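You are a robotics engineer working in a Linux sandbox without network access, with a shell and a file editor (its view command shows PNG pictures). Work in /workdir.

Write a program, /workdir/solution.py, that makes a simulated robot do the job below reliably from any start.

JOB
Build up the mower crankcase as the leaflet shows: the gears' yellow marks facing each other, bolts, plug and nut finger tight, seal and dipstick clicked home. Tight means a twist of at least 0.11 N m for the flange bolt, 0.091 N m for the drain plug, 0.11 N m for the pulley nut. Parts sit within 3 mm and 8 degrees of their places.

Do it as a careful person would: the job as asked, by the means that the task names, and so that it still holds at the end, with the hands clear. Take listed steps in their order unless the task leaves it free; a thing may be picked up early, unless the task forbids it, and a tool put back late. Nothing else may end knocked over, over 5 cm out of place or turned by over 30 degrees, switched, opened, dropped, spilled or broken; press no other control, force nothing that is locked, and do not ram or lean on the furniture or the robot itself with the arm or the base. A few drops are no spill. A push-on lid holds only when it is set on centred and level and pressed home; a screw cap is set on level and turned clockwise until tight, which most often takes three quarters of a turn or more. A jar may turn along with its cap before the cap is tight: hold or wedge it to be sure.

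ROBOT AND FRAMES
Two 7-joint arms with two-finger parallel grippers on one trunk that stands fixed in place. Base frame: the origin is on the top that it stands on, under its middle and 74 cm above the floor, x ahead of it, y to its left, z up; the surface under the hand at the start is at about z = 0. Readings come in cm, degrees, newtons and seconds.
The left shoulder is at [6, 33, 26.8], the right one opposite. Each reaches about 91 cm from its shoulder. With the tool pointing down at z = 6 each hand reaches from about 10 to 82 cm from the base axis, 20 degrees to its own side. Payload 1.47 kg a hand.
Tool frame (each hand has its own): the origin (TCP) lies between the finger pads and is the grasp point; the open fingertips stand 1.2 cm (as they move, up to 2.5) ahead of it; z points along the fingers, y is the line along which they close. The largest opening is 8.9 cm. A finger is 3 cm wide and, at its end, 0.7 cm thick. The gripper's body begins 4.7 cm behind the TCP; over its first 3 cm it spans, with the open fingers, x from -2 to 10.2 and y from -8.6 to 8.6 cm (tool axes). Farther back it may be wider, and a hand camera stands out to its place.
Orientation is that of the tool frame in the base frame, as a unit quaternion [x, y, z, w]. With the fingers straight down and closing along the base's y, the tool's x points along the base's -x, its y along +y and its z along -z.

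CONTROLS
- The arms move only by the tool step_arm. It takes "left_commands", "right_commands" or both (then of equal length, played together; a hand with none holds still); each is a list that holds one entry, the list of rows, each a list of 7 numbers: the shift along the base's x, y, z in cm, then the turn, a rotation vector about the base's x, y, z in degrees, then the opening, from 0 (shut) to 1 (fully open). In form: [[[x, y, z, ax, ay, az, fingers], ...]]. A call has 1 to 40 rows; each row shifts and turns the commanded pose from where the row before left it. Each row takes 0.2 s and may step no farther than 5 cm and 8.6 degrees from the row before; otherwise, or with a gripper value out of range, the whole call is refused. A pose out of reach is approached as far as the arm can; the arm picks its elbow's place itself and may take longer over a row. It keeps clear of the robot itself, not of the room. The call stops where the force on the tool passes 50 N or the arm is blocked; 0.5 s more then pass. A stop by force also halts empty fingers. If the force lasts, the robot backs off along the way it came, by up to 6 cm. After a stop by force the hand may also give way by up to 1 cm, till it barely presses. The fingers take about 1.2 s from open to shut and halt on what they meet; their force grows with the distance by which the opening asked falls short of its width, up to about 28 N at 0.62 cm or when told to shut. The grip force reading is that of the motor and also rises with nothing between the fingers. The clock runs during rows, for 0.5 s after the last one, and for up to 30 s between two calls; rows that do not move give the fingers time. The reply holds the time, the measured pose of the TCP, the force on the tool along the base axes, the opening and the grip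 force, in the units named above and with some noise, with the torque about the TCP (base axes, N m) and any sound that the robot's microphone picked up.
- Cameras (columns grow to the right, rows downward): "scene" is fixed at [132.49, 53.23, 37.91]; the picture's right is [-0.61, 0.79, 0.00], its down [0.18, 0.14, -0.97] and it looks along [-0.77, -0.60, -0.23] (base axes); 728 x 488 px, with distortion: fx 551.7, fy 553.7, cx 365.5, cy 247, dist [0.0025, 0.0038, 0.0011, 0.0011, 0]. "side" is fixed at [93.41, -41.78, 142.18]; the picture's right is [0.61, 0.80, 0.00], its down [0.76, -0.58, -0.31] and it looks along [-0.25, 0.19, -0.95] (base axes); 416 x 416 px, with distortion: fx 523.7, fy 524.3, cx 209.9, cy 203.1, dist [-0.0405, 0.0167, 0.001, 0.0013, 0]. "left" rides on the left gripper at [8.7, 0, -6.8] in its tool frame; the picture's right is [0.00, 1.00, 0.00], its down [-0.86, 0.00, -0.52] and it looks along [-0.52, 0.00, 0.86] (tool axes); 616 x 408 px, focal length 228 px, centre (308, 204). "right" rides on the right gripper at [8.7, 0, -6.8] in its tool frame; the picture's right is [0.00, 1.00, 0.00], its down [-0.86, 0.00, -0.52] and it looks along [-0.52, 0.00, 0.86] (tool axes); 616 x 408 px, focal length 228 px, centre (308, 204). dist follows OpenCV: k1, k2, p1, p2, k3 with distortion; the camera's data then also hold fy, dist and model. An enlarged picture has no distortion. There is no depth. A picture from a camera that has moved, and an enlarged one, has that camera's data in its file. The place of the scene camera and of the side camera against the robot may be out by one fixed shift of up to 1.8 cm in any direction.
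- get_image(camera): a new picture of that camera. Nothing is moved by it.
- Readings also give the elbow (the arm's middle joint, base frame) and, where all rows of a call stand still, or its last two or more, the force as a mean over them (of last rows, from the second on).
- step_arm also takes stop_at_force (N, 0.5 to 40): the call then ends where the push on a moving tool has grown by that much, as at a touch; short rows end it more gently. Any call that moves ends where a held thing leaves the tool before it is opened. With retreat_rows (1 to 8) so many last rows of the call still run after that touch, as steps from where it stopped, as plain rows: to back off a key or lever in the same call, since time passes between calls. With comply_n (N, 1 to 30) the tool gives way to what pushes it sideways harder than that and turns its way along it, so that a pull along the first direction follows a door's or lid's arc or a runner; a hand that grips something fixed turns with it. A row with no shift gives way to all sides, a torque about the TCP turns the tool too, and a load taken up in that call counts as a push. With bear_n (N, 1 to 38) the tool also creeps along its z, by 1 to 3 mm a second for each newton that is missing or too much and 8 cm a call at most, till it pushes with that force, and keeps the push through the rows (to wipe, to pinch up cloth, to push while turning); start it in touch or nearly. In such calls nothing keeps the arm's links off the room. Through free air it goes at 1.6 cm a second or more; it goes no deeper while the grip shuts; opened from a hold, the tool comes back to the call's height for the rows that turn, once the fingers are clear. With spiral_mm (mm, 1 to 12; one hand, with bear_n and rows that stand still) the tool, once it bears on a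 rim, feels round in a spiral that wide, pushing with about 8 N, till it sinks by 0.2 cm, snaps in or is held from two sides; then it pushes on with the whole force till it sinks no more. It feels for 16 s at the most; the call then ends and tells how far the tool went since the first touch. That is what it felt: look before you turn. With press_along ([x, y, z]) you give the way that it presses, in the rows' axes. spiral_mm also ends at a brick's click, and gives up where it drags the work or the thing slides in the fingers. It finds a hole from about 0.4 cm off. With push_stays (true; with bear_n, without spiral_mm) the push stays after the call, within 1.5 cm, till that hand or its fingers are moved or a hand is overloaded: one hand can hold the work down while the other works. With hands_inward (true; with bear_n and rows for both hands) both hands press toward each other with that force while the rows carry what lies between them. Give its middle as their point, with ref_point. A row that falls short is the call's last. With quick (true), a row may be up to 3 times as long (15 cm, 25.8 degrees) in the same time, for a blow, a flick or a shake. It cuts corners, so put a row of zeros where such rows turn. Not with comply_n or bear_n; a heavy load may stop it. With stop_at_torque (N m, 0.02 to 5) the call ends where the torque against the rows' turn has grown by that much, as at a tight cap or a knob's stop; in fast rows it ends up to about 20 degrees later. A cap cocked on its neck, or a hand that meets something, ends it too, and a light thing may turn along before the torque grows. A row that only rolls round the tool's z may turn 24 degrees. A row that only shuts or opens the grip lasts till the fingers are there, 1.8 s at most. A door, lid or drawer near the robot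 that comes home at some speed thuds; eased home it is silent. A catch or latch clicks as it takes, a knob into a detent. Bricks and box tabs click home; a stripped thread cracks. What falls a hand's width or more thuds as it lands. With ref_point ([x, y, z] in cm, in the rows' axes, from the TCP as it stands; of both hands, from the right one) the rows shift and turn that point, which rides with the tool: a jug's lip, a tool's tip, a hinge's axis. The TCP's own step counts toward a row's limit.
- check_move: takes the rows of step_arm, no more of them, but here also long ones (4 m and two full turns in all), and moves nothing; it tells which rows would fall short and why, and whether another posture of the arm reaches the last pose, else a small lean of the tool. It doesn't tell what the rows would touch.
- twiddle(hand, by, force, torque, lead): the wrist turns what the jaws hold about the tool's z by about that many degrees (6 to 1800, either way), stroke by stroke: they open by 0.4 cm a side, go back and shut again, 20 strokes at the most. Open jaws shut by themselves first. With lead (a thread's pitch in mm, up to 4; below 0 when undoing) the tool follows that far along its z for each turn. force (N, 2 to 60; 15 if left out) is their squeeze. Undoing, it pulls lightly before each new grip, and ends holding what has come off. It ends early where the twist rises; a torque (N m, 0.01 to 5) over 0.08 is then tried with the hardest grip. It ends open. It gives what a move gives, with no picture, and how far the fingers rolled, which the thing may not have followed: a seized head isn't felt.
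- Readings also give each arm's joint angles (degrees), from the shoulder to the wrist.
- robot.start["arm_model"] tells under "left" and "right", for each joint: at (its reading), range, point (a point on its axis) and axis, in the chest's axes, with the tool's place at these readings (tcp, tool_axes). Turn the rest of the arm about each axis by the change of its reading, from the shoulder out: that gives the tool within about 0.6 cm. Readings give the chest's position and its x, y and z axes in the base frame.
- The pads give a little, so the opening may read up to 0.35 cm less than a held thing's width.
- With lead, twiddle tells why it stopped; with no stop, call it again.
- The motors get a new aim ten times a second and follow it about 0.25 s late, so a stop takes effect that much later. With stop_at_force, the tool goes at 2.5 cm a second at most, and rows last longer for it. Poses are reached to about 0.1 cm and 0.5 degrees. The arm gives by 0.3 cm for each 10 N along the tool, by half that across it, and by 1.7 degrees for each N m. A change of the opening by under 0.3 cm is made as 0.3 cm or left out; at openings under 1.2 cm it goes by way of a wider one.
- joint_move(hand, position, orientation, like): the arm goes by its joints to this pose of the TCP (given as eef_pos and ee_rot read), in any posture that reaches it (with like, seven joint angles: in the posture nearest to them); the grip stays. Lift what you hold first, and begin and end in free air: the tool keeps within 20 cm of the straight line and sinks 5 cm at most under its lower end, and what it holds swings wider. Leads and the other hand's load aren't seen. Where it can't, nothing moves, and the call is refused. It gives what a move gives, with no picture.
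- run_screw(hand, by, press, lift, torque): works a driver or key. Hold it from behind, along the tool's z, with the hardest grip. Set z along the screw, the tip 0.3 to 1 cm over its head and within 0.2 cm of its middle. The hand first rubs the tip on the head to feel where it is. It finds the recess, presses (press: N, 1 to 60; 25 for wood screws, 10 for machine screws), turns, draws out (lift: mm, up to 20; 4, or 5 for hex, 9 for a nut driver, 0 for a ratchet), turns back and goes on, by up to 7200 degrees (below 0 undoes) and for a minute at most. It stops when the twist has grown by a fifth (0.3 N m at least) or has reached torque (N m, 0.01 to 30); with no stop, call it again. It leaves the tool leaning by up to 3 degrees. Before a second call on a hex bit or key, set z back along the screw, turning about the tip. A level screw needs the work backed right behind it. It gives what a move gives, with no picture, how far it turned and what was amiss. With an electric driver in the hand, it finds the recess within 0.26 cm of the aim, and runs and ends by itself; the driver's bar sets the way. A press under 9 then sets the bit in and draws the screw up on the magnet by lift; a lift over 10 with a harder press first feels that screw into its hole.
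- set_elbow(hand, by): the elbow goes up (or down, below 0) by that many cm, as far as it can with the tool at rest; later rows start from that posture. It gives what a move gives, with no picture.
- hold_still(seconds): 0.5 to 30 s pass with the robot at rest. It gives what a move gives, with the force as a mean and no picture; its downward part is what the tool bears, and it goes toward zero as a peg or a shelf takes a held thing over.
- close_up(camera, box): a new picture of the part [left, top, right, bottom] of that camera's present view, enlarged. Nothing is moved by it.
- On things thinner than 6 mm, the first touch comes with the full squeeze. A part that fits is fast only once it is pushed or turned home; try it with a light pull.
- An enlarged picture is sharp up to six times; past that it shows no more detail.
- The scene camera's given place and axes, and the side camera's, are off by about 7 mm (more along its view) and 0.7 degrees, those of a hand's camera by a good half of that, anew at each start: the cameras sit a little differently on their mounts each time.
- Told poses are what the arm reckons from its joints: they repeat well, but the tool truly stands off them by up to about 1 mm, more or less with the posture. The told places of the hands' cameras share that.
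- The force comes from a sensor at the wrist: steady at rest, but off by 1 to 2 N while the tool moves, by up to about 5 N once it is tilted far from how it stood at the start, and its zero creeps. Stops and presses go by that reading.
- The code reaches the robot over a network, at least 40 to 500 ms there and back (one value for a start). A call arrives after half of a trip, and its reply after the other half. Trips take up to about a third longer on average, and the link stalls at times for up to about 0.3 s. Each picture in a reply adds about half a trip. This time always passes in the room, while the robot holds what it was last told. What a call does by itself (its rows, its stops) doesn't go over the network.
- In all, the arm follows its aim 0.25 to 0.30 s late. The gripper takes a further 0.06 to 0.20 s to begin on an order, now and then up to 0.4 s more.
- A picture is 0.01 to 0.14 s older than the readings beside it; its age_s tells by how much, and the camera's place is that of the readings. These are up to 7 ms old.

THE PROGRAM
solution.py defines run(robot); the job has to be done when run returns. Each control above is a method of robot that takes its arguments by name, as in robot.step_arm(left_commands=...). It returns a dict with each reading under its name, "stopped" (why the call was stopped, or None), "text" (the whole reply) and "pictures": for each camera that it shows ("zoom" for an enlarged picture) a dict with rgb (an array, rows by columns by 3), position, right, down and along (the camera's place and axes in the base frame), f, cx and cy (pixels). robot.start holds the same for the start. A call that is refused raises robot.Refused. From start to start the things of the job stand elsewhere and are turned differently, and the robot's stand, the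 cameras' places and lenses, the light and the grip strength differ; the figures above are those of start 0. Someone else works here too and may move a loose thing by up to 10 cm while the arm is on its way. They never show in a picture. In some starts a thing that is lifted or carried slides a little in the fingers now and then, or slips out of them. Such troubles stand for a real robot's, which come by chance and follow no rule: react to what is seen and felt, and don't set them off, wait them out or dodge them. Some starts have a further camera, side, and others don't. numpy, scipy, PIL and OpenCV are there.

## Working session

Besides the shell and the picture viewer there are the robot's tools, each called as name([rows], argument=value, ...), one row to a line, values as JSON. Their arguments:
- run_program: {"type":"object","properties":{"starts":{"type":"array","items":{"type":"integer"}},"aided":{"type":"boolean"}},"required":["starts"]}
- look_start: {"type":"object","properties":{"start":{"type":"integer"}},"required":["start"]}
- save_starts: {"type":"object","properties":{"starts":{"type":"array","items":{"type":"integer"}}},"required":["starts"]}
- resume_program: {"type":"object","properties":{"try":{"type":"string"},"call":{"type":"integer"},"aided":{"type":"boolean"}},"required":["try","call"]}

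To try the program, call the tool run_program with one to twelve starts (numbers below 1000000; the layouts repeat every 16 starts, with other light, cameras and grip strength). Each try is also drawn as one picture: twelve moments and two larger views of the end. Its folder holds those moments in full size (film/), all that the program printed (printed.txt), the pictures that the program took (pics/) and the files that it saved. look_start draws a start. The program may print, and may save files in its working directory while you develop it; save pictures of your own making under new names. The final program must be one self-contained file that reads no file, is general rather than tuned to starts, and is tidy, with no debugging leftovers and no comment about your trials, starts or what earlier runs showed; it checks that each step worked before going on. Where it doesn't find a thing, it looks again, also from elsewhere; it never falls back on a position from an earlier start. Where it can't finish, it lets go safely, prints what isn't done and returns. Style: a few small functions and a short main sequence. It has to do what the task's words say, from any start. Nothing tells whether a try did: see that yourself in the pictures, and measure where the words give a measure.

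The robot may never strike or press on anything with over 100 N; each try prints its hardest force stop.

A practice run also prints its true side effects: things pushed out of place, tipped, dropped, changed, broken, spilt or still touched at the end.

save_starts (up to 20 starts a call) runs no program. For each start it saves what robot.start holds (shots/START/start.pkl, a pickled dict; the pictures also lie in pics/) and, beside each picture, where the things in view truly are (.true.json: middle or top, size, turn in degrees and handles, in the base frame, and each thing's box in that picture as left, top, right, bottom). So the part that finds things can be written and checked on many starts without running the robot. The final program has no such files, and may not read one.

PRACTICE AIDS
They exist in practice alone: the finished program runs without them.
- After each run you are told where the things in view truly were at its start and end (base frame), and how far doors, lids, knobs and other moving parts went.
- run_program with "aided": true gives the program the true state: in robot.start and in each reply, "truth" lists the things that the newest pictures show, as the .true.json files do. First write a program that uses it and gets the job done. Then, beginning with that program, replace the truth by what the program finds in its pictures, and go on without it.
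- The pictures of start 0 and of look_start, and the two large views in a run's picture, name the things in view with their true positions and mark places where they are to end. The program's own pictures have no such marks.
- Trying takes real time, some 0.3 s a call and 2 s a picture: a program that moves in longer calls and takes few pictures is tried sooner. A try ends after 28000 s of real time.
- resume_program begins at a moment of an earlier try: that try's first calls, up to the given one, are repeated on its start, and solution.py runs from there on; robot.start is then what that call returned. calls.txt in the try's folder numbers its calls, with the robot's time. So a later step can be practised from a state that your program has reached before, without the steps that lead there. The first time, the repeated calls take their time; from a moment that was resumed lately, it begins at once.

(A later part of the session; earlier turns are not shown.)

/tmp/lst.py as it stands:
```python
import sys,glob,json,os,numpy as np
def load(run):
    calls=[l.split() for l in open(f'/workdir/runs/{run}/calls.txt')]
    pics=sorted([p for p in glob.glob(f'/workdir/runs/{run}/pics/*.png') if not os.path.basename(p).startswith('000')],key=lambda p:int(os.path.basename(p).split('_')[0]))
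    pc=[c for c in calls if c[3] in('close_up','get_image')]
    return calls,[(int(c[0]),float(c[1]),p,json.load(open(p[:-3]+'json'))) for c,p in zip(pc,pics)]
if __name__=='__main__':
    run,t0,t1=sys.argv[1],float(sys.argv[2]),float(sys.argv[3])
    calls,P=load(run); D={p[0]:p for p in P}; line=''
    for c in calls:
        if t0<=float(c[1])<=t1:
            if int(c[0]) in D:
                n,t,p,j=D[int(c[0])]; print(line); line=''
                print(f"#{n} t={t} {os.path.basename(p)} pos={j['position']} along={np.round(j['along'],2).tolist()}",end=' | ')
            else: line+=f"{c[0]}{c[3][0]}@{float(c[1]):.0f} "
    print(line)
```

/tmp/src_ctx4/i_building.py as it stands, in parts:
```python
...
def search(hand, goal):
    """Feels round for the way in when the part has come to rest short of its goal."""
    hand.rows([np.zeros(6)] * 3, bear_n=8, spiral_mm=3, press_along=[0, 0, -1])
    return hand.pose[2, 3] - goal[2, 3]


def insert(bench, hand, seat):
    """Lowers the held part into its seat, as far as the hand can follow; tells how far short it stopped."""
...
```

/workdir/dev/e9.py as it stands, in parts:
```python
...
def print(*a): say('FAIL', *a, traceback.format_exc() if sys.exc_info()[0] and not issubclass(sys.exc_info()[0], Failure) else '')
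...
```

View /tmp/m.png

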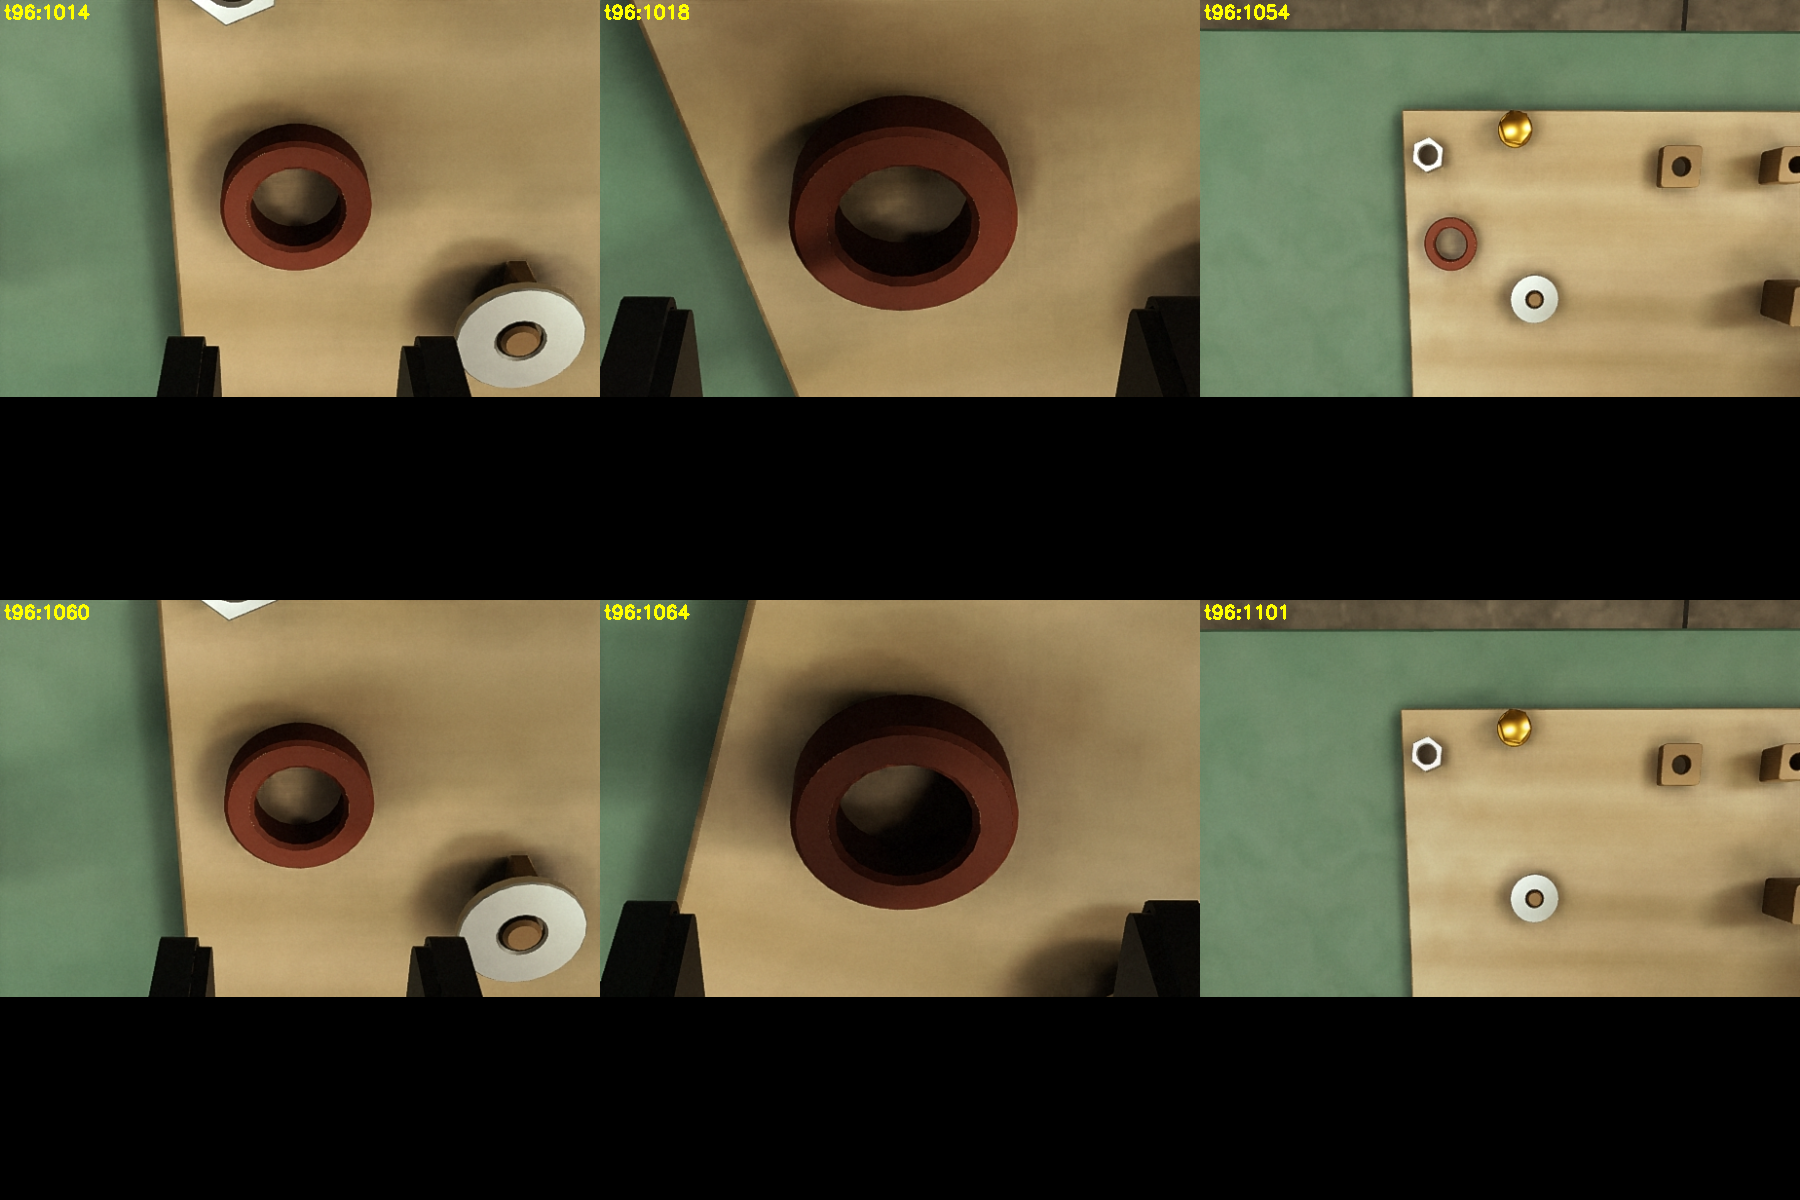

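```bash
cd /workdir; for d in 021_start0 021_start3 021_start4 021_start8 021_start13 021_start14 023_start34 023_start37 023_start44 023_start47 024_start38 024_start39 024_start43; do echo "== $d"; python3 dev/log.py $d 14 -v 2>/dev/null | grep -E "close_on|FAIL|measure|slip|left the|LOWERED|EXAMINE" | cut -c1-170 | head -8; done; cat dev/hooks.py | head -60
```

```text
== 021_start0
 #1341 t=2716 l [1] grip<close_on p=[57.96 28.24 3.94] f=[-0.8 0.2 0.6] g=3.27 row 1 (left): the held thing left the tool; the commanded pose is now the measured one
 LOWERED True [49.54 -11.95 12.77 4.31 114.02 -30.01]
 EXAMINE seal (([0.05, -0.05, 0.19, 0.36, 6. , 0.05]), (0.71), False)
 #1370 t=2762 r [4] go<go p=[49.42 -11.9 18.32] f=[-0.5 0.7 -1.4] g=2.28 row 4 (right): the held thing left the tool; the commanded pose is now the measured one
FAIL the right arm stopped: row 4 (right): the held thing left the tool; the commanded pose is now the measured one; trying again
 EXAMINE seal (([0.06, -0.04, 0.08, 0.86, 25.48, 0.03]), (0.7), np.True_)
== 021_start3
 #853 t=1690 l [1] grip<close_on p=[51.98 45.64 3.9] f=[0.1 1.2 0.] g=2.99 
 LOWERED True [49.52 3.17 12.91 15.14 -41.09 -60.09]
 EXAMINE seal (([-0. , 0.02, 0.77, 14.87, -39.66, 0.95]), (0.72), False)
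 EXAMINE seal (([-0.02, 0.02, 0.54, 8.83, -28.38, 0.3]), (0.7), np.False_)
 #894 t=1751 l [4] go<go p=[49.61 3.2 18.29] f=[0.6 1.3 -0.6] g=2.27 row 4 (left): the held thing left the tool; the commanded pose is now the measured one
FAIL the left arm stopped: row 4 (left): the held thing left the tool; the commanded pose is now the measured one; trying again
 EXAMINE seal (([-0.02, 0. , 0.09, 2.59, 18.25, -0.04]), (0.68), np.True_)
== 021_start4
 #992 t=2205 l [1] grip<close_on p=[59.52 47.92 3.24] f=[0.7 0.5 0.5] g=3.01 
 LOWERED True [49.5 3.09 12.89 14.17 -56.87 -60.11]
 EXAMINE seal (([0.01, -0.01, 0.72, 13.44, -56.95, 0.99]), (0.67), False)
 EXAMINE seal (([0.02, -0.02, 0.19, 0.81, -17.33, 0.1]), (0.68), np.False_)
 EXAMINE seal (([0.02, -0.04, 0.06, 1.29, -3.25, 0.07]), (0.67), np.True_)
== 021_start8
 #1131 t=2439 l [1] grip<close_on p=[63.74 30.18 3.84] f=[0.1 0.3 1.3] g=2.96 
 LOWERED True [49.6 -1.93 12.67 3.08 122.04 -30.22]
 EXAMINE seal (([0.13, -0.02, 0.22, 0.65, -39.48, 0.13]), (0.69), False)
 EXAMINE seal (([0.11, -0. , 0.1 , 1.32, 37.28, 0.05]), (0.66), np.True_)
== 021_start13
 #948 t=1741 l [1] grip<close_on p=[58.24 45.77 3.77] f=[1.6 -0.3 0.5] g=2.96 
 LOWERED True [49.54 3.19 12.88 13.44 -37.64 -59.28]
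 EXAMINE seal (([0.14, 0.01, 0.63, 6.61, -57.34, -0.03]), (0.65), False)
 EXAMINE seal (([0.04, 0.02, 0.49, 7.55, -19.09, 0.15]), (0.68), np.False_)
 #988 t=1799 l [4] go<go p=[49.49 3.13 18.33] f=[1.3 0. -0.1] g=2.32 row 4 (left): the held thing left the tool; the commanded pose is now the measured one
FAIL the left arm stopped: row 4 (left): the held thing left the tool; the commanded pose is now the measured one; trying again
 EXAMINE seal (([0.07, -0.03, 0.05, 1.19, 7.62, 0.1]), (0.68), np.True_)
== 021_start14
 #1519 t=2925 l [1] grip<close_on p=[48.25 32.97 3.29] f=[0.3 0.2 0.2] g=2.97 hardest press of base, trunk or arm so far: 71 N 
 LOWERED True [49.57 -11.72 12.91 5.27 -93.41 -59.95]
 EXAMINE seal (([-0.02, 0.02, 0.17, 1.14, 10.46, 0.02]), (0.7), False)
 #1551 t=2984 r [4] go<go p=[49.48 -11.86 18.36] f=[1.5 -1.2 -0.9] g=2.24 hardest press of base, trunk or arm so far: 71 N row 4 (right): the held thing left the tool; th
FAIL the right arm stopped: row 4 (right): the held thing left the tool; the commanded pose is now the measured one; trying again
 EXAMINE seal (([-0.01, 0.01, 0.07, 1.1 , 55.25, 0.14]), (0.69), np.True_)
== 023_start34
 #1050 t=2163 l [1] grip<close_on p=[64.03 36.8 3.87] f=[0.5 0.2 1.6] g=2.96 j=[-1. 35. -3. 11.] w=6689 row 1 (left): the held thing left the tool; the commanded pose is 
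 #1051 t=2164 l [1] grip<close_on p=[64.03 36.8 3.87] f=[0.7 0.3 1.4] g=2.96 j=[-1. 35. -3. 11.] w=6699 
 LOWERED True [49.37 3.09 13.09 14.42 -43.45 -60.02]
 EXAMINE seal (([-0.06, -0. , 0.76, 14.06, -51.12, 2.45]), 0.67, 'misfit', 2.97, False)
 EXAMINE seal (([-0.05, -0.05, 0.06, 0.71, -1.8 , 0.]), 0.67, 'misfit', 0.23, True)
== 023_start37
 #1379 t=2408 l [1] grip<close_on p=[51.69 43.16 3.26] f=[0.5 -0.4 0.2] g=2.94 j=[-22. 25. 0. 28.] w=5255 
 #1380 t=2409 l  go<go p=[51.71 43.1 7.32] stopped SLIP the seal slipped out of the fingers False
FAIL the seal slipped out of the fingers; trying again
 #1425 t=2468 l [1] grip<close_on p=[51.88 42.91 3.21] f=[0.5 -0.4 0.5] g=2.94 j=[-24. 29. -0. 51.] w=5319 
 LOWERED True [49.6 -1.85 12.77 0.38 176.79 0.01]
 EXAMINE seal (([0.11, 0.01, 0.16, 1. , 48.7 , -0.12]), 0.68, 'misfit', 0.62, False)
 EXAMINE seal (([0.11, 0.06, 0.19, 1.08, -35.55, 0.21]), 0.7, 'misfit', 0.78, False)
 #1476 t=2548 r [6] go<go p=[49.56 -1.75 15.88] f=[-1.2 0.3 -0.5] g=2.27 j=[32. 16. 4. 7.] w=5594 row 6 (right): the held thing left the tool; the commanded pose is now t
== 023_start44
 #2702 t=5310 l [1] grip<close_on p=[60.05 52.92 3.29] f=[-1.4 1.3 0.1] g=2.97 j=[-30. 46. 0. 34.] w=10018 
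 LOWERED False [49.53 8.1 13.24 8.64 -50.85 -30.88]
FAIL the seal lies badly in the fingers; trying again
 #2740 t=5379 l [1] grip<close_on p=[47.09 -7.11 3.85] f=[-1.4 0.4 0.3] g=2.97 j=[43. 34. 2. -13.] w=10205 
 LOWERED True [49.44 8.15 12.65 2.95 -42.33 149.7]
 EXAMINE seal (([-0.08, 0.02, 0.49, 2.03, -48.54, 0.21]), 0.69, 'misfit', 1.96, False)
 EXAMINE seal (([-0.03, -0. , 0.12, 0.36, -2.12, 0.11]), 0.69, 'misfit', 0.47, True)
== 023_start47
 #1528 t=2935 l [1] grip<close_on p=[53.66 30.23 3.91] f=[-0.4 -0.1 1.6] g=2.91 j=[1. 19. 2. -10.] w=5726 
 LOWERED True [49.52 -11.82 12.47 6.33 -57.26 -30.63]
 EXAMINE seal (([0.06, 0.01, 0.19, 0.81, -6.16, -0.07]), 0.72, 'misfit', 0.77, False)
 EXAMINE seal (([-0. , -0.01, 0.04, 2.62, -15.75, 0.09]), 0.7, 'misfit', 0.35, True)
== 024_start38
 #971 t=2198 l [1] grip<close_on p=[63.42 52.84 3.23] f=[0.5 -0.1 0.5] g=2.95 j=[-29. 54. 0. 34.] w=5673 
 LOWERED True [49.37 8.18 12.9 10.12 -40.91 -29.26]
 EXAMINE seal (([-0.03, 0. , 0.11, 1.51, -39.91, 0.33]), 0.7, 'misfit', 0.43, False)
 EXAMINE seal (([-0.01, 0. , 0.03, 1.76, -14.54, 0.36]), 0.7, 'misfit', 0.23, True)
== 024_start39
 #988 t=2559 l [1] grip<close_on p=[62.9 52.91 3.2] f=[-0.4 0.5 1.1] g=2.92 j=[-30. 53. 1. 36.] w=6162 
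 LOWERED True [49.39 8.2 12.9 8.11 8.9 0.72]
 EXAMINE seal (([-0.04, -0.04, 0.12, 1.55, -45.75, 0.36]), 0.68, 'misfit', 0.49, False)
 EXAMINE seal (([0.01, -0.04, 0.05, 1.07, -54.1 , -0.09]), 0.66, 'misfit', 0.2, True)
== 024_start43
 #859 t=1805 l [1] grip<close_on p=[58.92 40.45 3.86] f=[-1.9 1.7 0.5] g=2.96 j=[-6. 28. -3. 5.] w=5287 
 LOWERED True [49.46 -1.9 12.76 7.87 -47.24 -59.84]
 EXAMINE seal (([0.05, 0.03, 0.21, 1.14, -14.73, -0.12]), 0.73, 'misfit', 0.85, False)
 #891 t=1868 r [8] go<go p=[49.43 -1.9 15.77] f=[0.8 -0.9 -2.5] g=1.79 j=[36. 16. 0. 6.] w=5768 row 7 (right): the held thing left the tool; the commanded pose is now the
 EXAMINE seal (([-0.01, 0.06, 0.09, 1.96, -26.14, 0.35]), 0.72, 'misfit', 0.37, True)


# ================================================================ DEV HOOKS
import pickle, sys, time, traceback
np.set_printoptions(precision=2, suppress=True, linewidth=200)
_print = print
def say(*a):
    with open('out.txt', 'a') as f: _print(*a, file=f)
def show(pose): return np.r_[pose[:3, 3], tilt(pose), heading(pose[:3, 2]), heading(pose[:3, 0])].round(2)
def who(skip=2):
    f, names = sys._getframe(skip), []
    while f and len(names) < 5 and f.f_code.co_name != 'run':
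        names.append(f.f_code.co_name); f = f.f_back
    return '<'.join(n for n in names if n not in ('rows', 'move', '<listcomp>', '<genexpr>'))
COUNT = dict(wall=time.time(), call=0, view=0, fit=0, tag='')
_call, _look, _fit = Hand.call, Hand.look, fit
def call(self, control, **a):
    COUNT['call'] += 1
    try: r = _call(self, control, **a)
    except Slip as e:
        say(f"  #{COUNT['call']} t={self.readings['time_s']:.0f} {self.name[0]} {control} {who()} p={self.reading('eef_pos')} stopped SLIP {e} {'thud' in self.readings['text']}"); raise
    except Refusal as e:
        COUNT['call'] -= 1; say('  REFUSED', control, e, self.reading('eef_pos'), self.reading('joint angles'), {k: np.round(v, 2).tolist() for k, v in a.items() if k in ('position', 'orientation', 'like')}); raise
    if control not in ('close_up', 'get_image'):
        o = {k: v for k, v in a.items() if not k.endswith('commands') and k not in ('hand', 'position', 'orientation', 'like')}
        n = [len(v[0]) for k, v in a.items() if k.endswith('commands')]
        extra = ' '.join(l for l in r['text'].split('\n') if not l.startswith(('left_', 'right_', 'time_s', 'chest')) and 'joints allow' not in l)
        say(f"  #{COUNT['call']} t={r['time_s']:.0f} {self.name[0]} {control}{n or ''} {o or ''} {who()} p={self.reading('eef_pos')} f={self.reading('ft_force')} g={self.gap} j={self.reading('joint angles')[[0,1,2,6]].round()} w={time.time()-COUNT['wall']:.0f} {extra[:400]}")
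    return r
def look(self, *a, **k):
    v = _look(self, *a, **k); v.number = COUNT['view']; COUNT['view'] += 1
    with open('views.pkl', 'ab') as f:
        pickle.dump(dict(kind='view', number=v.number, png=cv2.imencode('.png', v.rgb)[1], f=v.f, centre=v.centre, pose=v.pose, tool=self.pose, gap=self.gap,
                         hand=self.name, case=self.case, wood=self.wood, blind=cv2.imencode('.png', v.blind)[1], who=who(), tag=COUNT['tag'], call=COUNT['call']), f)
    say(f'  view {v.number} {who()} f={v.f:.0f}')
    return v
def keep(**k):
    with open('views.pkl', 'ab') as f: pickle.dump(k, f)
_go = Hand.go
def go(self, *a, **k):
    _go(self, *a, **k)
    if k.get('rest', 1): say('     off', offset(self.aim, self.pose))
Hand.call, Hand.look, Hand.go = call, look, go
def fit(shape, pose, views, spread, *a, **k):
    r = _fit(shape, pose, views, spread, *a, **k)
    w = who()
    if not w.startswith(('candidates', 'calibrate', 'hunt', 'level')):
        name = next((p.name for p in KIT if p.shape.solids is shape.solids), 'case')
        keep(kind='fit', name=name, start=pose, pose=r[0], score=r[1], views=[v.number for v in views], who=w)
        about = a[0] if a and a[0] is not None else np.eye(4)
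        d = offset(pose, r[0])
        say(f'  fit {name} v{views[0].number} {w.split("<")[0]} s={r[1]:.2f} d={np.r_[d[:3] @ about[:3, :3], d[3:] @ about[:3, :3]]} -> {show(r[0])}')
    return r
_inspect, _pick = Bench.inspect, pick
def inspect(self, thing):
    r = _inspect(self, thing)
    say(f' inspect {thing.part.name}{"?" * thing.vague} {show(thing.pose)} ->', r and (r.part.name, show(r.pose), round(r.score, 2)))
    if r: keep(kind='fit', name=r.part.name, start=thing.pose, pose=r.pose, score=r.score, views=[COUNT['view'] - 2, COUNT['view'] - 1], who='inspect')
    return r
def pick(bench, thing, hand, grasp, opening):
```

```bash
cd /workdir && cat > /tmp/gk.py <<'E'
import sys; sys.path.insert(0,'/tmp')
from lst import *
import cv2
ims=[]
for run in ['030_start96','030_start97','030_start98','030_start99','030_start100']:
    calls,P=load(run)
    k=next(i for i,p in enumerate(P) if p[3]['position'][2]<12 and abs(p[3]['along'][2]+.5)<.1 and abs(abs(p[3]['along'][1])-.69)<.05)
    n=P[k][0]; T=[float(c[1]) for c in calls[n-1:n+20]]
    print(run,n,' '.join(f"{c[3][0]}{d:.1f}" for c,d in zip(calls[n:n+20],np.diff(T))),P[k][3]['position'])
    for j in (1,2):
        im=cv2.imread(P[k+j][2]); h,w=im.shape[:2]
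        ims.append(cv2.resize(im[int(h*.3):int(h*.8),int(w*.68):int(w*.93)],(360,480),interpolation=cv2.INTER_CUBIC))
cv2.imwrite('/tmp/m.png',np.vstack([np.hstack(ims[0::2]),np.hstack(ims[1::2])]))
E
python3 /tmp/gk.py; python3 dev/log.py 024_start38 8 -v | cut -c1-200 | sed -n 8,50p
```

```text
030_start96 153 s2.7 s1.5 s2.1 c0.2 s1.8 j2.6 s1.5 c0.2 c0.4 s1.4 s1.4 s3.1 c0.2 s1.8 s1.3 s1.2 s1.1 s1.1 c0.2 s1.3 [61.14, -31.12, 10.49]
030_start97 522 s2.3 s2.2 s1.9 s2.1 s3.3 s1.6 j1.9 s1.1 s4.0 j2.9 s1.1 c0.2 s1.8 c0.2 s3.0 s0.9 s1.3 j2.9 s1.2 j2.2 [32.75, -34.52, 10.54]
030_start98 510 s2.1 s2.0 s1.8 s2.1 s3.4 s1.5 j1.7 s1.0 s3.9 j2.1 s1.0 c0.1 s1.7 c0.1 s3.1 s1.4 s1.2 j3.0 s1.0 j2.2 [32.76, -39.64, 10.62]
030_start99 669 s2.2 s2.4 s1.9 s2.1 s3.5 s1.7 j1.7 s1.1 s4.0 j2.4 s1.1 c0.2 s1.8 c0.2 s3.1 s1.4 s1.3 j2.3 s1.1 j2.3 [33.0, -39.56, 10.51]
030_start100 517 s2.1 s2.2 s1.9 s2.0 s3.5 s1.7 j1.7 s1.1 s3.8 j3.0 s1.8 c0.2 s1.5 c0.2 s2.9 s1.5 s1.2 j3.0 s1.8 j2.2 [32.7, -39.71, 10.52]
 #487 t=850 r [5] take_gasket<deliver p=[41.48 -27.61 3.37] f=[1.1 0. -0.1] g=0.43 j=[-18. 19. 1. 113.] w=1409 
 #488 t=854 r [14] go<go p=[41.46 -28.38 8.16] f=[1.4 -0.3 -1.9] g=0.15 j=[-32. 38. 2. 104.] w=1424 
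 #492 t=863 r [16]  feel<lay_gasket p=[49.47 -0.79 12.14] f=[1. -0.3 -1.8] g=0.15 j=[9. 33. 2. 113.] w=1436 
 #496 t=870 r [4] {'stop_at_force': 4} feel<lay_gasket p=[49.49 -0.7 11.8] f=[1.1 -0.1 -1.8] g=0.15 j=[9. 34. 2. 113.] w=1446 
 #498 t=874 r [10] {'stop_at_force': 4} feel<lay_gasket p=[49.46 -0.67 10.54] f=[1. -0.3 -2.] g=0.15 j=[9. 36. 2. 111.] w=1456 
 #499 t=875 r [1] grip<release p=[49.46 -0.67 10.55] f=[0.9 -0.3 -1.8] g=0.48 j=[9. 36. 2. 111.] w=1462 row 1 (right): the held thing left the tool; the commanded pose is now the measured one
 #500 t=876 r [1] grip<release p=[49.46 -0.67 10.55] f=[0.9 -0.2 -1.6] g=0.48 j=[9. 36. 2. 111.] w=1468 
 #501 t=878 r [3] go<go p=[49.4 -4.68 10.66] f=[1. -0.3 -2.] g=0.48 j=[6. 35. -0. 111.] w=1473 
 EXAMINE gasket (([0.03, 0.05, -0.04, 0.31, -62.62, -0.12]), 0.8, 'misfit', 0.28, True)
```

View /tmp/m.png

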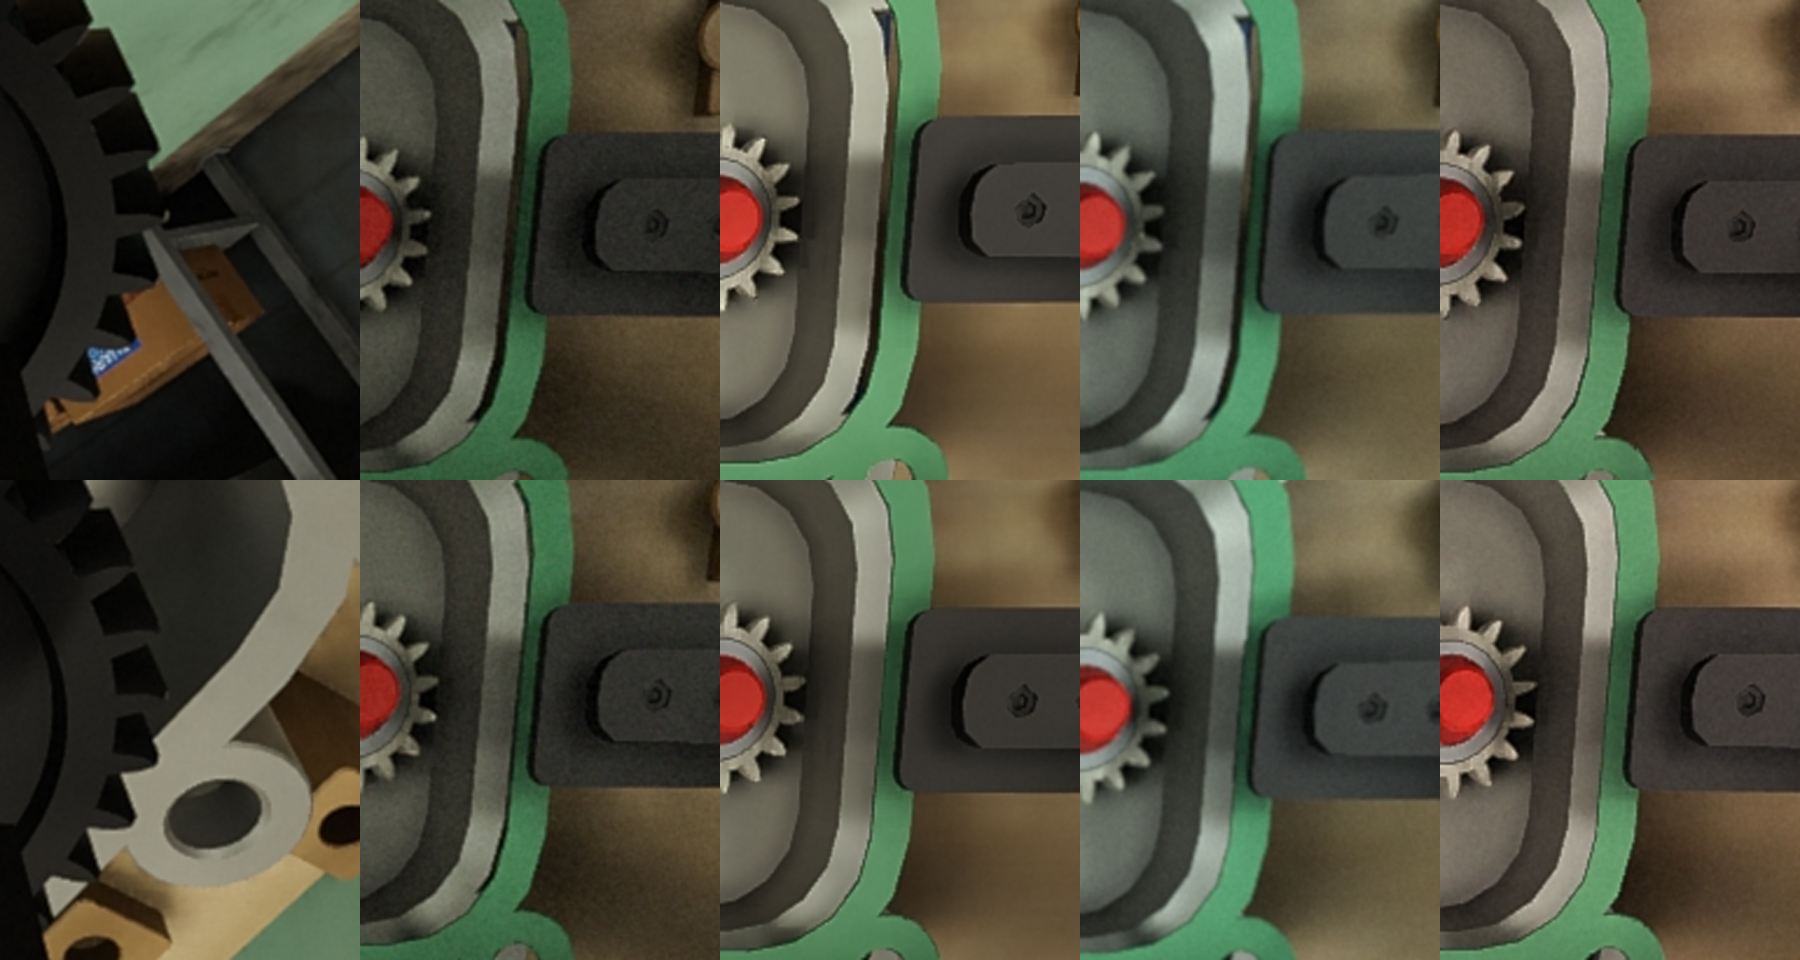

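```bash
cd /workdir && sed -i 's/p\[3\]\[.position.\]\[2\]<12 and/p[3]["position"][2]<12 and p[0]>400 and/' /tmp/gk.py && python3 /tmp/gk.py | head -1; python3 dev/log.py 024_start38 8 -v | cut -c1-200 | sed -n 1,9p; grep -l "gasket" /workdir/dev/*.py; ls dev; cat > /workdir/solution.py <<'E'
def run(robot):
    print(robot.start['text'][:900])
E
```

```text
030_start96 549 s2.2 s2.3 s1.9 s2.4 s3.5 s1.4 j1.6 s1.1 s3.9 j3.3 s1.9 c0.2 s1.9 c0.2 s3.2 s2.2 s1.4 s1.6 j3.4 s1.8 [50.15, -54.48, 10.48]
STEP 8 gasket call 467 t 816.1
 #468 t=818 l [1] grip<overview p=[55.56 13.95 16.45] f=[0.2 -0.6 -0.3] g=1.96 j=[21. 15. 0. -9.] w=1360 
 inspect gasket [41.5 -17.52 1.93 0.31 -170.81 -0.08] -> ('gasket', ([41.48, -17.51, 1.97, 0. , 172.97, -0.02]), (0.73))
 #480 t=836 r [1] grip<take_gasket p=[41.48 -17.53 24.53] f=[-0.2 0.7 -1.1] g=0.97 j=[24. -17. -1. 24.] w=1377 
 #484 t=843 r [7]  feel<take_gasket p=[41.49 -28.99 4.03] f=[0.9 0.1 -1.] g=0.97 j=[-20. 18. -0. 113.] w=1383 
 #485 t=846 r [8] {'stop_at_force': 3} feel<take_gasket p=[41.52 -28.92 3.52] f=[1.2 0.3 -0.3] g=0.97 j=[-19. 19. -0. 113.] w=1386 row 8 (right): TOUCH
 #486 t=848 r [6]  feel<take_gasket p=[41.45 -27.59 3.51] f=[1. 0.1 -0.9] g=0.97 j=[-18. 19. 1. 114.] w=1397 
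 #487 t=850 r [5] take_gasket<deliver p=[41.48 -27.61 3.37] f=[1.1 0. -0.1] g=0.43 j=[-18. 19. 1. 113.] w=1409 
 #488 t=854 r [14] go<go p=[41.46 -28.38 8.16] f=[1.4 -0.3 -1.9] g=0.15 j=[-32. 38. 2. 104.] w=1424 
/workdir/dev/e1.py
/workdir/dev/e10.py
/workdir/dev/e2.py
/workdir/dev/e3.py
/workdir/dev/lib.py
/workdir/dev/t_inv.py
build.py
core0.py
e1.py
e10.py
e11.py
e2.py
e3.py
e4.py
e5.py
e6.py
e7.py
e8.py
e9.py
edit.py
find.py
fp.py
hooks.py
lib.py
log.py
lowers.py
mock.py
mont.py
t_exam.py
t_insp.py
t_inv.py
t_loose.py
t_map.py
t_plan.py
t_room.py
util.py
views.py
```

View /tmp/m.png

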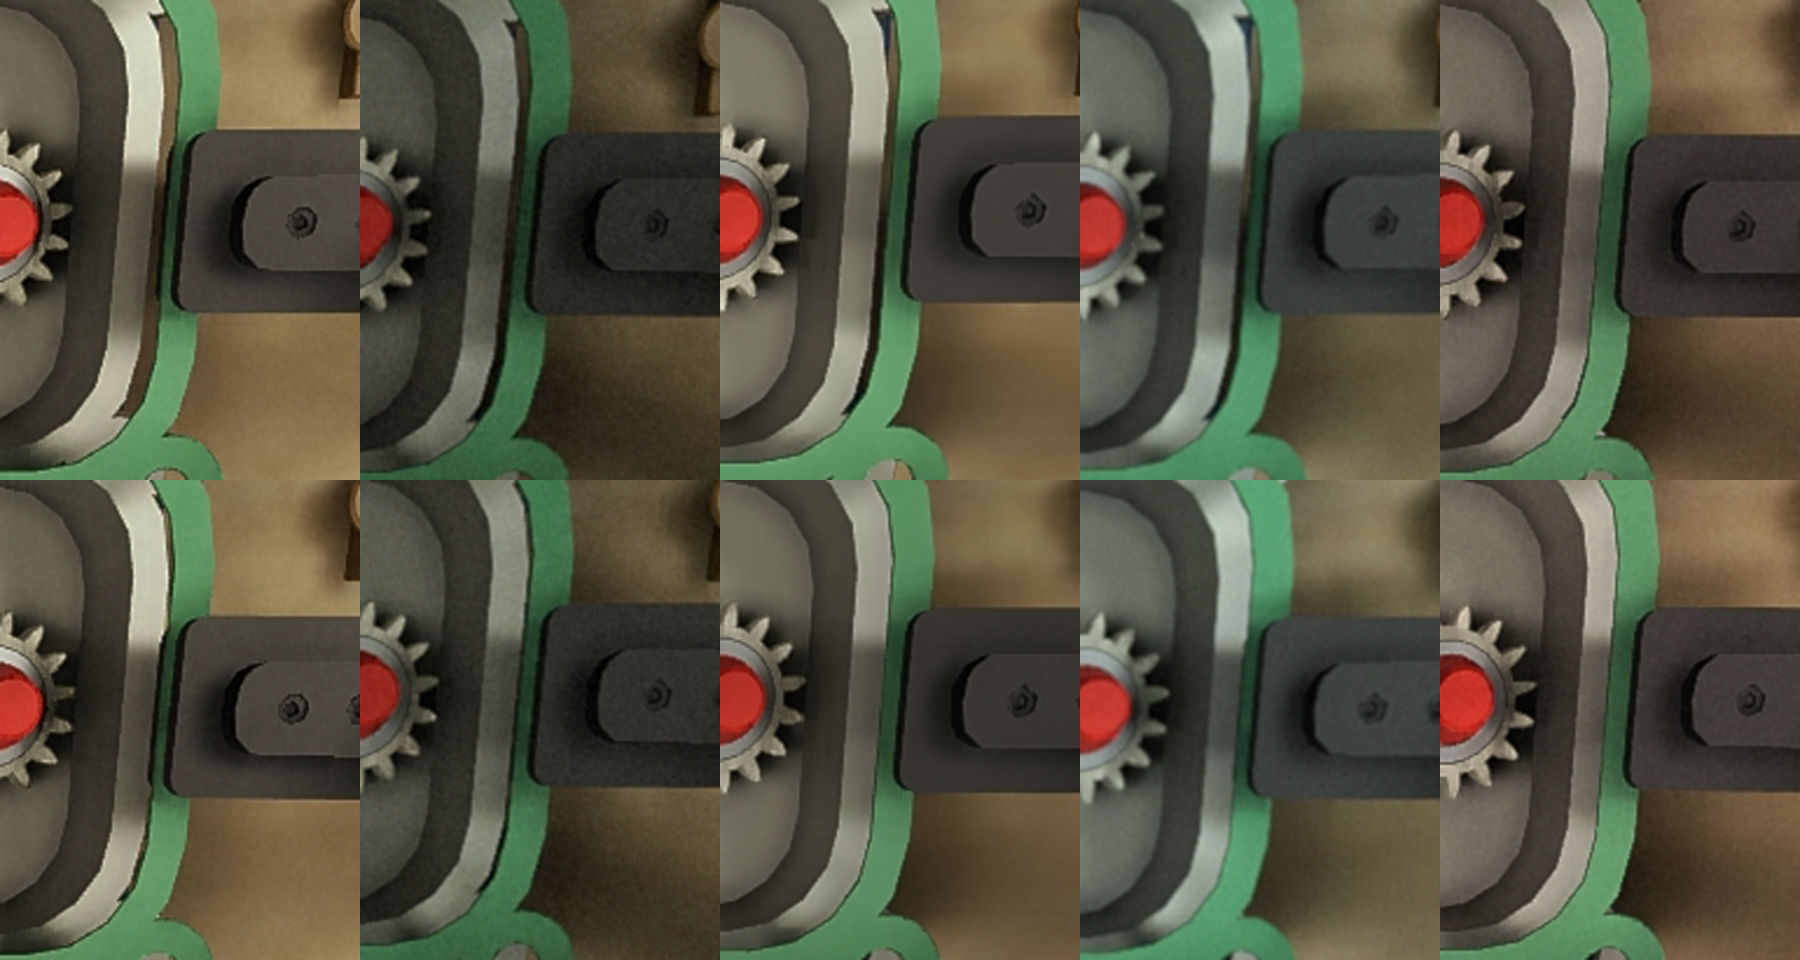

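```bash
cd /workdir && cp /tmp/final_030.py solution.py; for f in runs/0{1,2}*/out.txt; do python3 - $f <<'E'
import sys,re
L=open(sys.argv[1]).read().split('\n')
for i,l in enumerate(L):
    if re.search(r'step_arm\[5\]\s+take_gasket',l):
        c=[x for x in L[max(i-12,0):i] if 'feel<take_gasket' in x][-2:]
        P=lambda x:[float(v) for v in re.search(r'p=\[(.*?)\]',x)[1].split()]
        F=lambda x:[float(v) for v in re.search(r'f=\[(.*?)\]',x)[1].split()]
        G=lambda x:re.search(r'g=(\S+)',x)[1]
        if len(c)<2: continue
        conf=[x for x in L[max(i-14,0):i] if 'fit gasket' in x and 'confirm' in x]
        g=[float(v) for v in re.search(r'-> \[(.*?)\]',conf[-1])[1].split()] if conf else [0,0,0]
        w=[re.search(r's=(\S+) d=(\[.*?\])',x).groups() for x in L[i:i+40] if 'fit gasket' in x and 'watch' in x][:3]
        w=max(w) if w else ''
        ex=[x for x in L[i:i+120] if 'EXAMINE gasket' in x][:1]
        print(sys.argv[1][5:16],'gy',g[1],'gz',g[2],'touch' if 'TOUCH' in c[0] else 'free ',P(c[0])[2],F(c[0])[2],'in',round(P(c[1])[1]-g[1],2),P(c[1])[2],F(c[1])[2],'g0',G(c[1]),'gap',G(l),re.sub(r'\s+',' ',str(w)),ex and ex[0][16:60])
E
done
```

```text
021_start0/ gy -37.46 gz 1.97 free  3.54 1.3 in -10.05 3.56 -0.2 g0 0.99 gap 0.43 ('0.78', '[-0.04 0.19 -0.11 -0.89 0.06 -0.26]') (array([ 0.06, -0.08, -0.04,  0.1 , 67.95, -
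021_start1/ gy -17.58 gz 1.95 free  3.53 0.3 in -9.93 3.54 -0.6 g0 1.01 gap 0.44 ('0.77', '[-0. -0.11 -0.14 0.7 -0.08 -0.26]') (array([  0.2 ,  -0.12,   0.02,   0.17, -30.
021_start10 gy -17.47 gz 1.98 free  3.55 1.2 in -10.07 3.53 0.4 g0 0.92 gap 0.45 ('0.72', '[ 0.01 -0.22 -0.05 0.92 0.1 0.05]') (array([  0.07,  -0.03,   1.35,   5.65, -44.
021_start13 gy -22.62 gz 1.96 free  3.51 0.9 in -10.05 3.51 0.2 g0 0.96 gap 0.41 ('0.77', '[ 0. -0.19 -0.04 0.96 -0.02 -0.16]') (array([  0.09,  -0.02,  -0.  ,   0.14, 109.
021_start14 gy -37.62 gz 1.98 free  3.53 0.7 in -9.82 3.56 -1.3 g0 0.99 gap 0.48 ('0.77', '[-0.01 0.17 -0.13 -0.82 0.19 -0.1 ]') (array([ 0.16,  0.04,  0.67,  5.67, 12.5 , -
021_start3/ gy -22.64 gz 1.95 free  3.5 1.3 in -9.93 3.52 0.3 g0 0.97 gap 0.4 ('0.75', '[ 0.01 -0.14 -0.08 0.72 0.37 -0.07]') (array([  0.2 ,   0.02,   1.01,   5.48, 143.
021_start3/ gy -22.29 gz 1.95 free  3.5 1.1 in -9.95 3.51 0.7 g0 1.01 gap 0.4 ('0.75', '[ 0.01 -0.14 -0.08 0.72 0.37 -0.07]') (array([  0.2 ,   0.02,   1.01,   5.48, 143.
021_start4/ gy -22.59 gz 1.97 free  3.53 3.1 in -10.25 3.57 0.7 g0 0.96 gap 0.0 ('0.73', '[-0.16 -0.18 -0.16 0.81 -0.22 -0.05]') (array([  0.12,  -0.35,   1.53,   8.5 , -55.
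021_start4/ gy -21.77 gz 1.94 free  3.57 2.3 in -10.07 3.56 3.8 g0 0.96 gap 0.43 ('0.73', '[-0.16 -0.18 -0.16 0.81 -0.22 -0.05]') (array([  0.12,  -0.35,   1.53,   8.5 , -55.
021_start8/ gy -27.59 gz 1.96 free  3.57 2.0 in -9.96 3.57 1.0 g0 0.97 gap 0.44 ('0.78', '[-0.04 -0.17 -0.07 0.73 0.33 0.01]') (array([ 0.15, -0.04, -0.08,  0.07,  7.34, -
023_start34 gy -22.56 gz 1.98 free  3.51 1.9 in -9.94 3.53 1.4 g0 0.92 gap 0.41  (array([   0.04,   -0.05,   -0.04,    0.17, 
023_start34 gy -22.08 gz 1.97 free  3.52 1.8 in -10.08 3.54 0.9 g0 0.99 gap 0.41 ('0.74', '[ 0.08 -0.16 -0.05 0.69 0.4 -0.24]') (array([   0.04,   -0.05,   -0.04,    0.17, 
023_start37 gy -27.57 gz 1.95 free  3.57 -0.8 in -10.04 3.53 -0.9 g0 0.93 gap 0.38 ('0.76', '[ 0.01 -0.12 -0.08 0.73 0.36 -0.24]') (array([  0.15,   0.07,   0.69,   6.29, 178.
023_start44 gy -17.65 gz 1.94 free  3.51 1.7 in -9.92 3.52 0.9 g0 0.94 gap 0.45 ('0.75', '[-0.11 -0.12 -0.08 0.73 -0.11 -0.09]') (array([ 0.02,  0.06,  0.02,  0.23,  4.81, -
023_start47 gy -37.46 gz 1.94 free  3.51 2.6 in -10.1 3.52 0.7 g0 0.96 gap 0.44 ('0.79', '[ 0.05 0.15 -0.09 -0.66 0.22 -0.09]') (array([-0.01, -0.02,  0.01,  0.1 , 23.52, -
024_start38 gy -17.63 gz 1.94 free  3.52 -0.3 in -9.96 3.51 -0.9 g0 0.97 gap 0.43 ('0.78', '[-0. -0.14 -0.08 0.74 0.1 -0.23]') (array([  0.03,   0.05,  -0.04,   0.31, -62.
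024_start39 gy -17.63 gz 1.93 free  3.56 1.5 in -10.03 3.55 0.5 g0 1.01 gap 0.36 ('0.69', '[-0.04 -0.2 0.01 1.03 0.14 -0.02]') (array([ 0.05,  0.01, -0.03,  0.18, 17.72, -
024_start41 gy -37.56 gz 1.96 free  3.51 2.0 in -9.85 3.55 -0.2 g0 0.96 gap 0.48 ('0.74', '[-0.02 0.15 -0.07 -0.53 0.07 -0.07]') (array([  0.08,  -0.06,   0.02,   0.13, 148.
024_start43 gy -27.66 gz 1.93 free  3.55 1.7 in -10.12 3.58 0.6 g0 0.96 gap 0.33 ('0.73', '[ 0. -0.22 0.12 1.01 0.13 -0.07]') (array([   0.05,    0.03,   -0.02,    0.09, 
```

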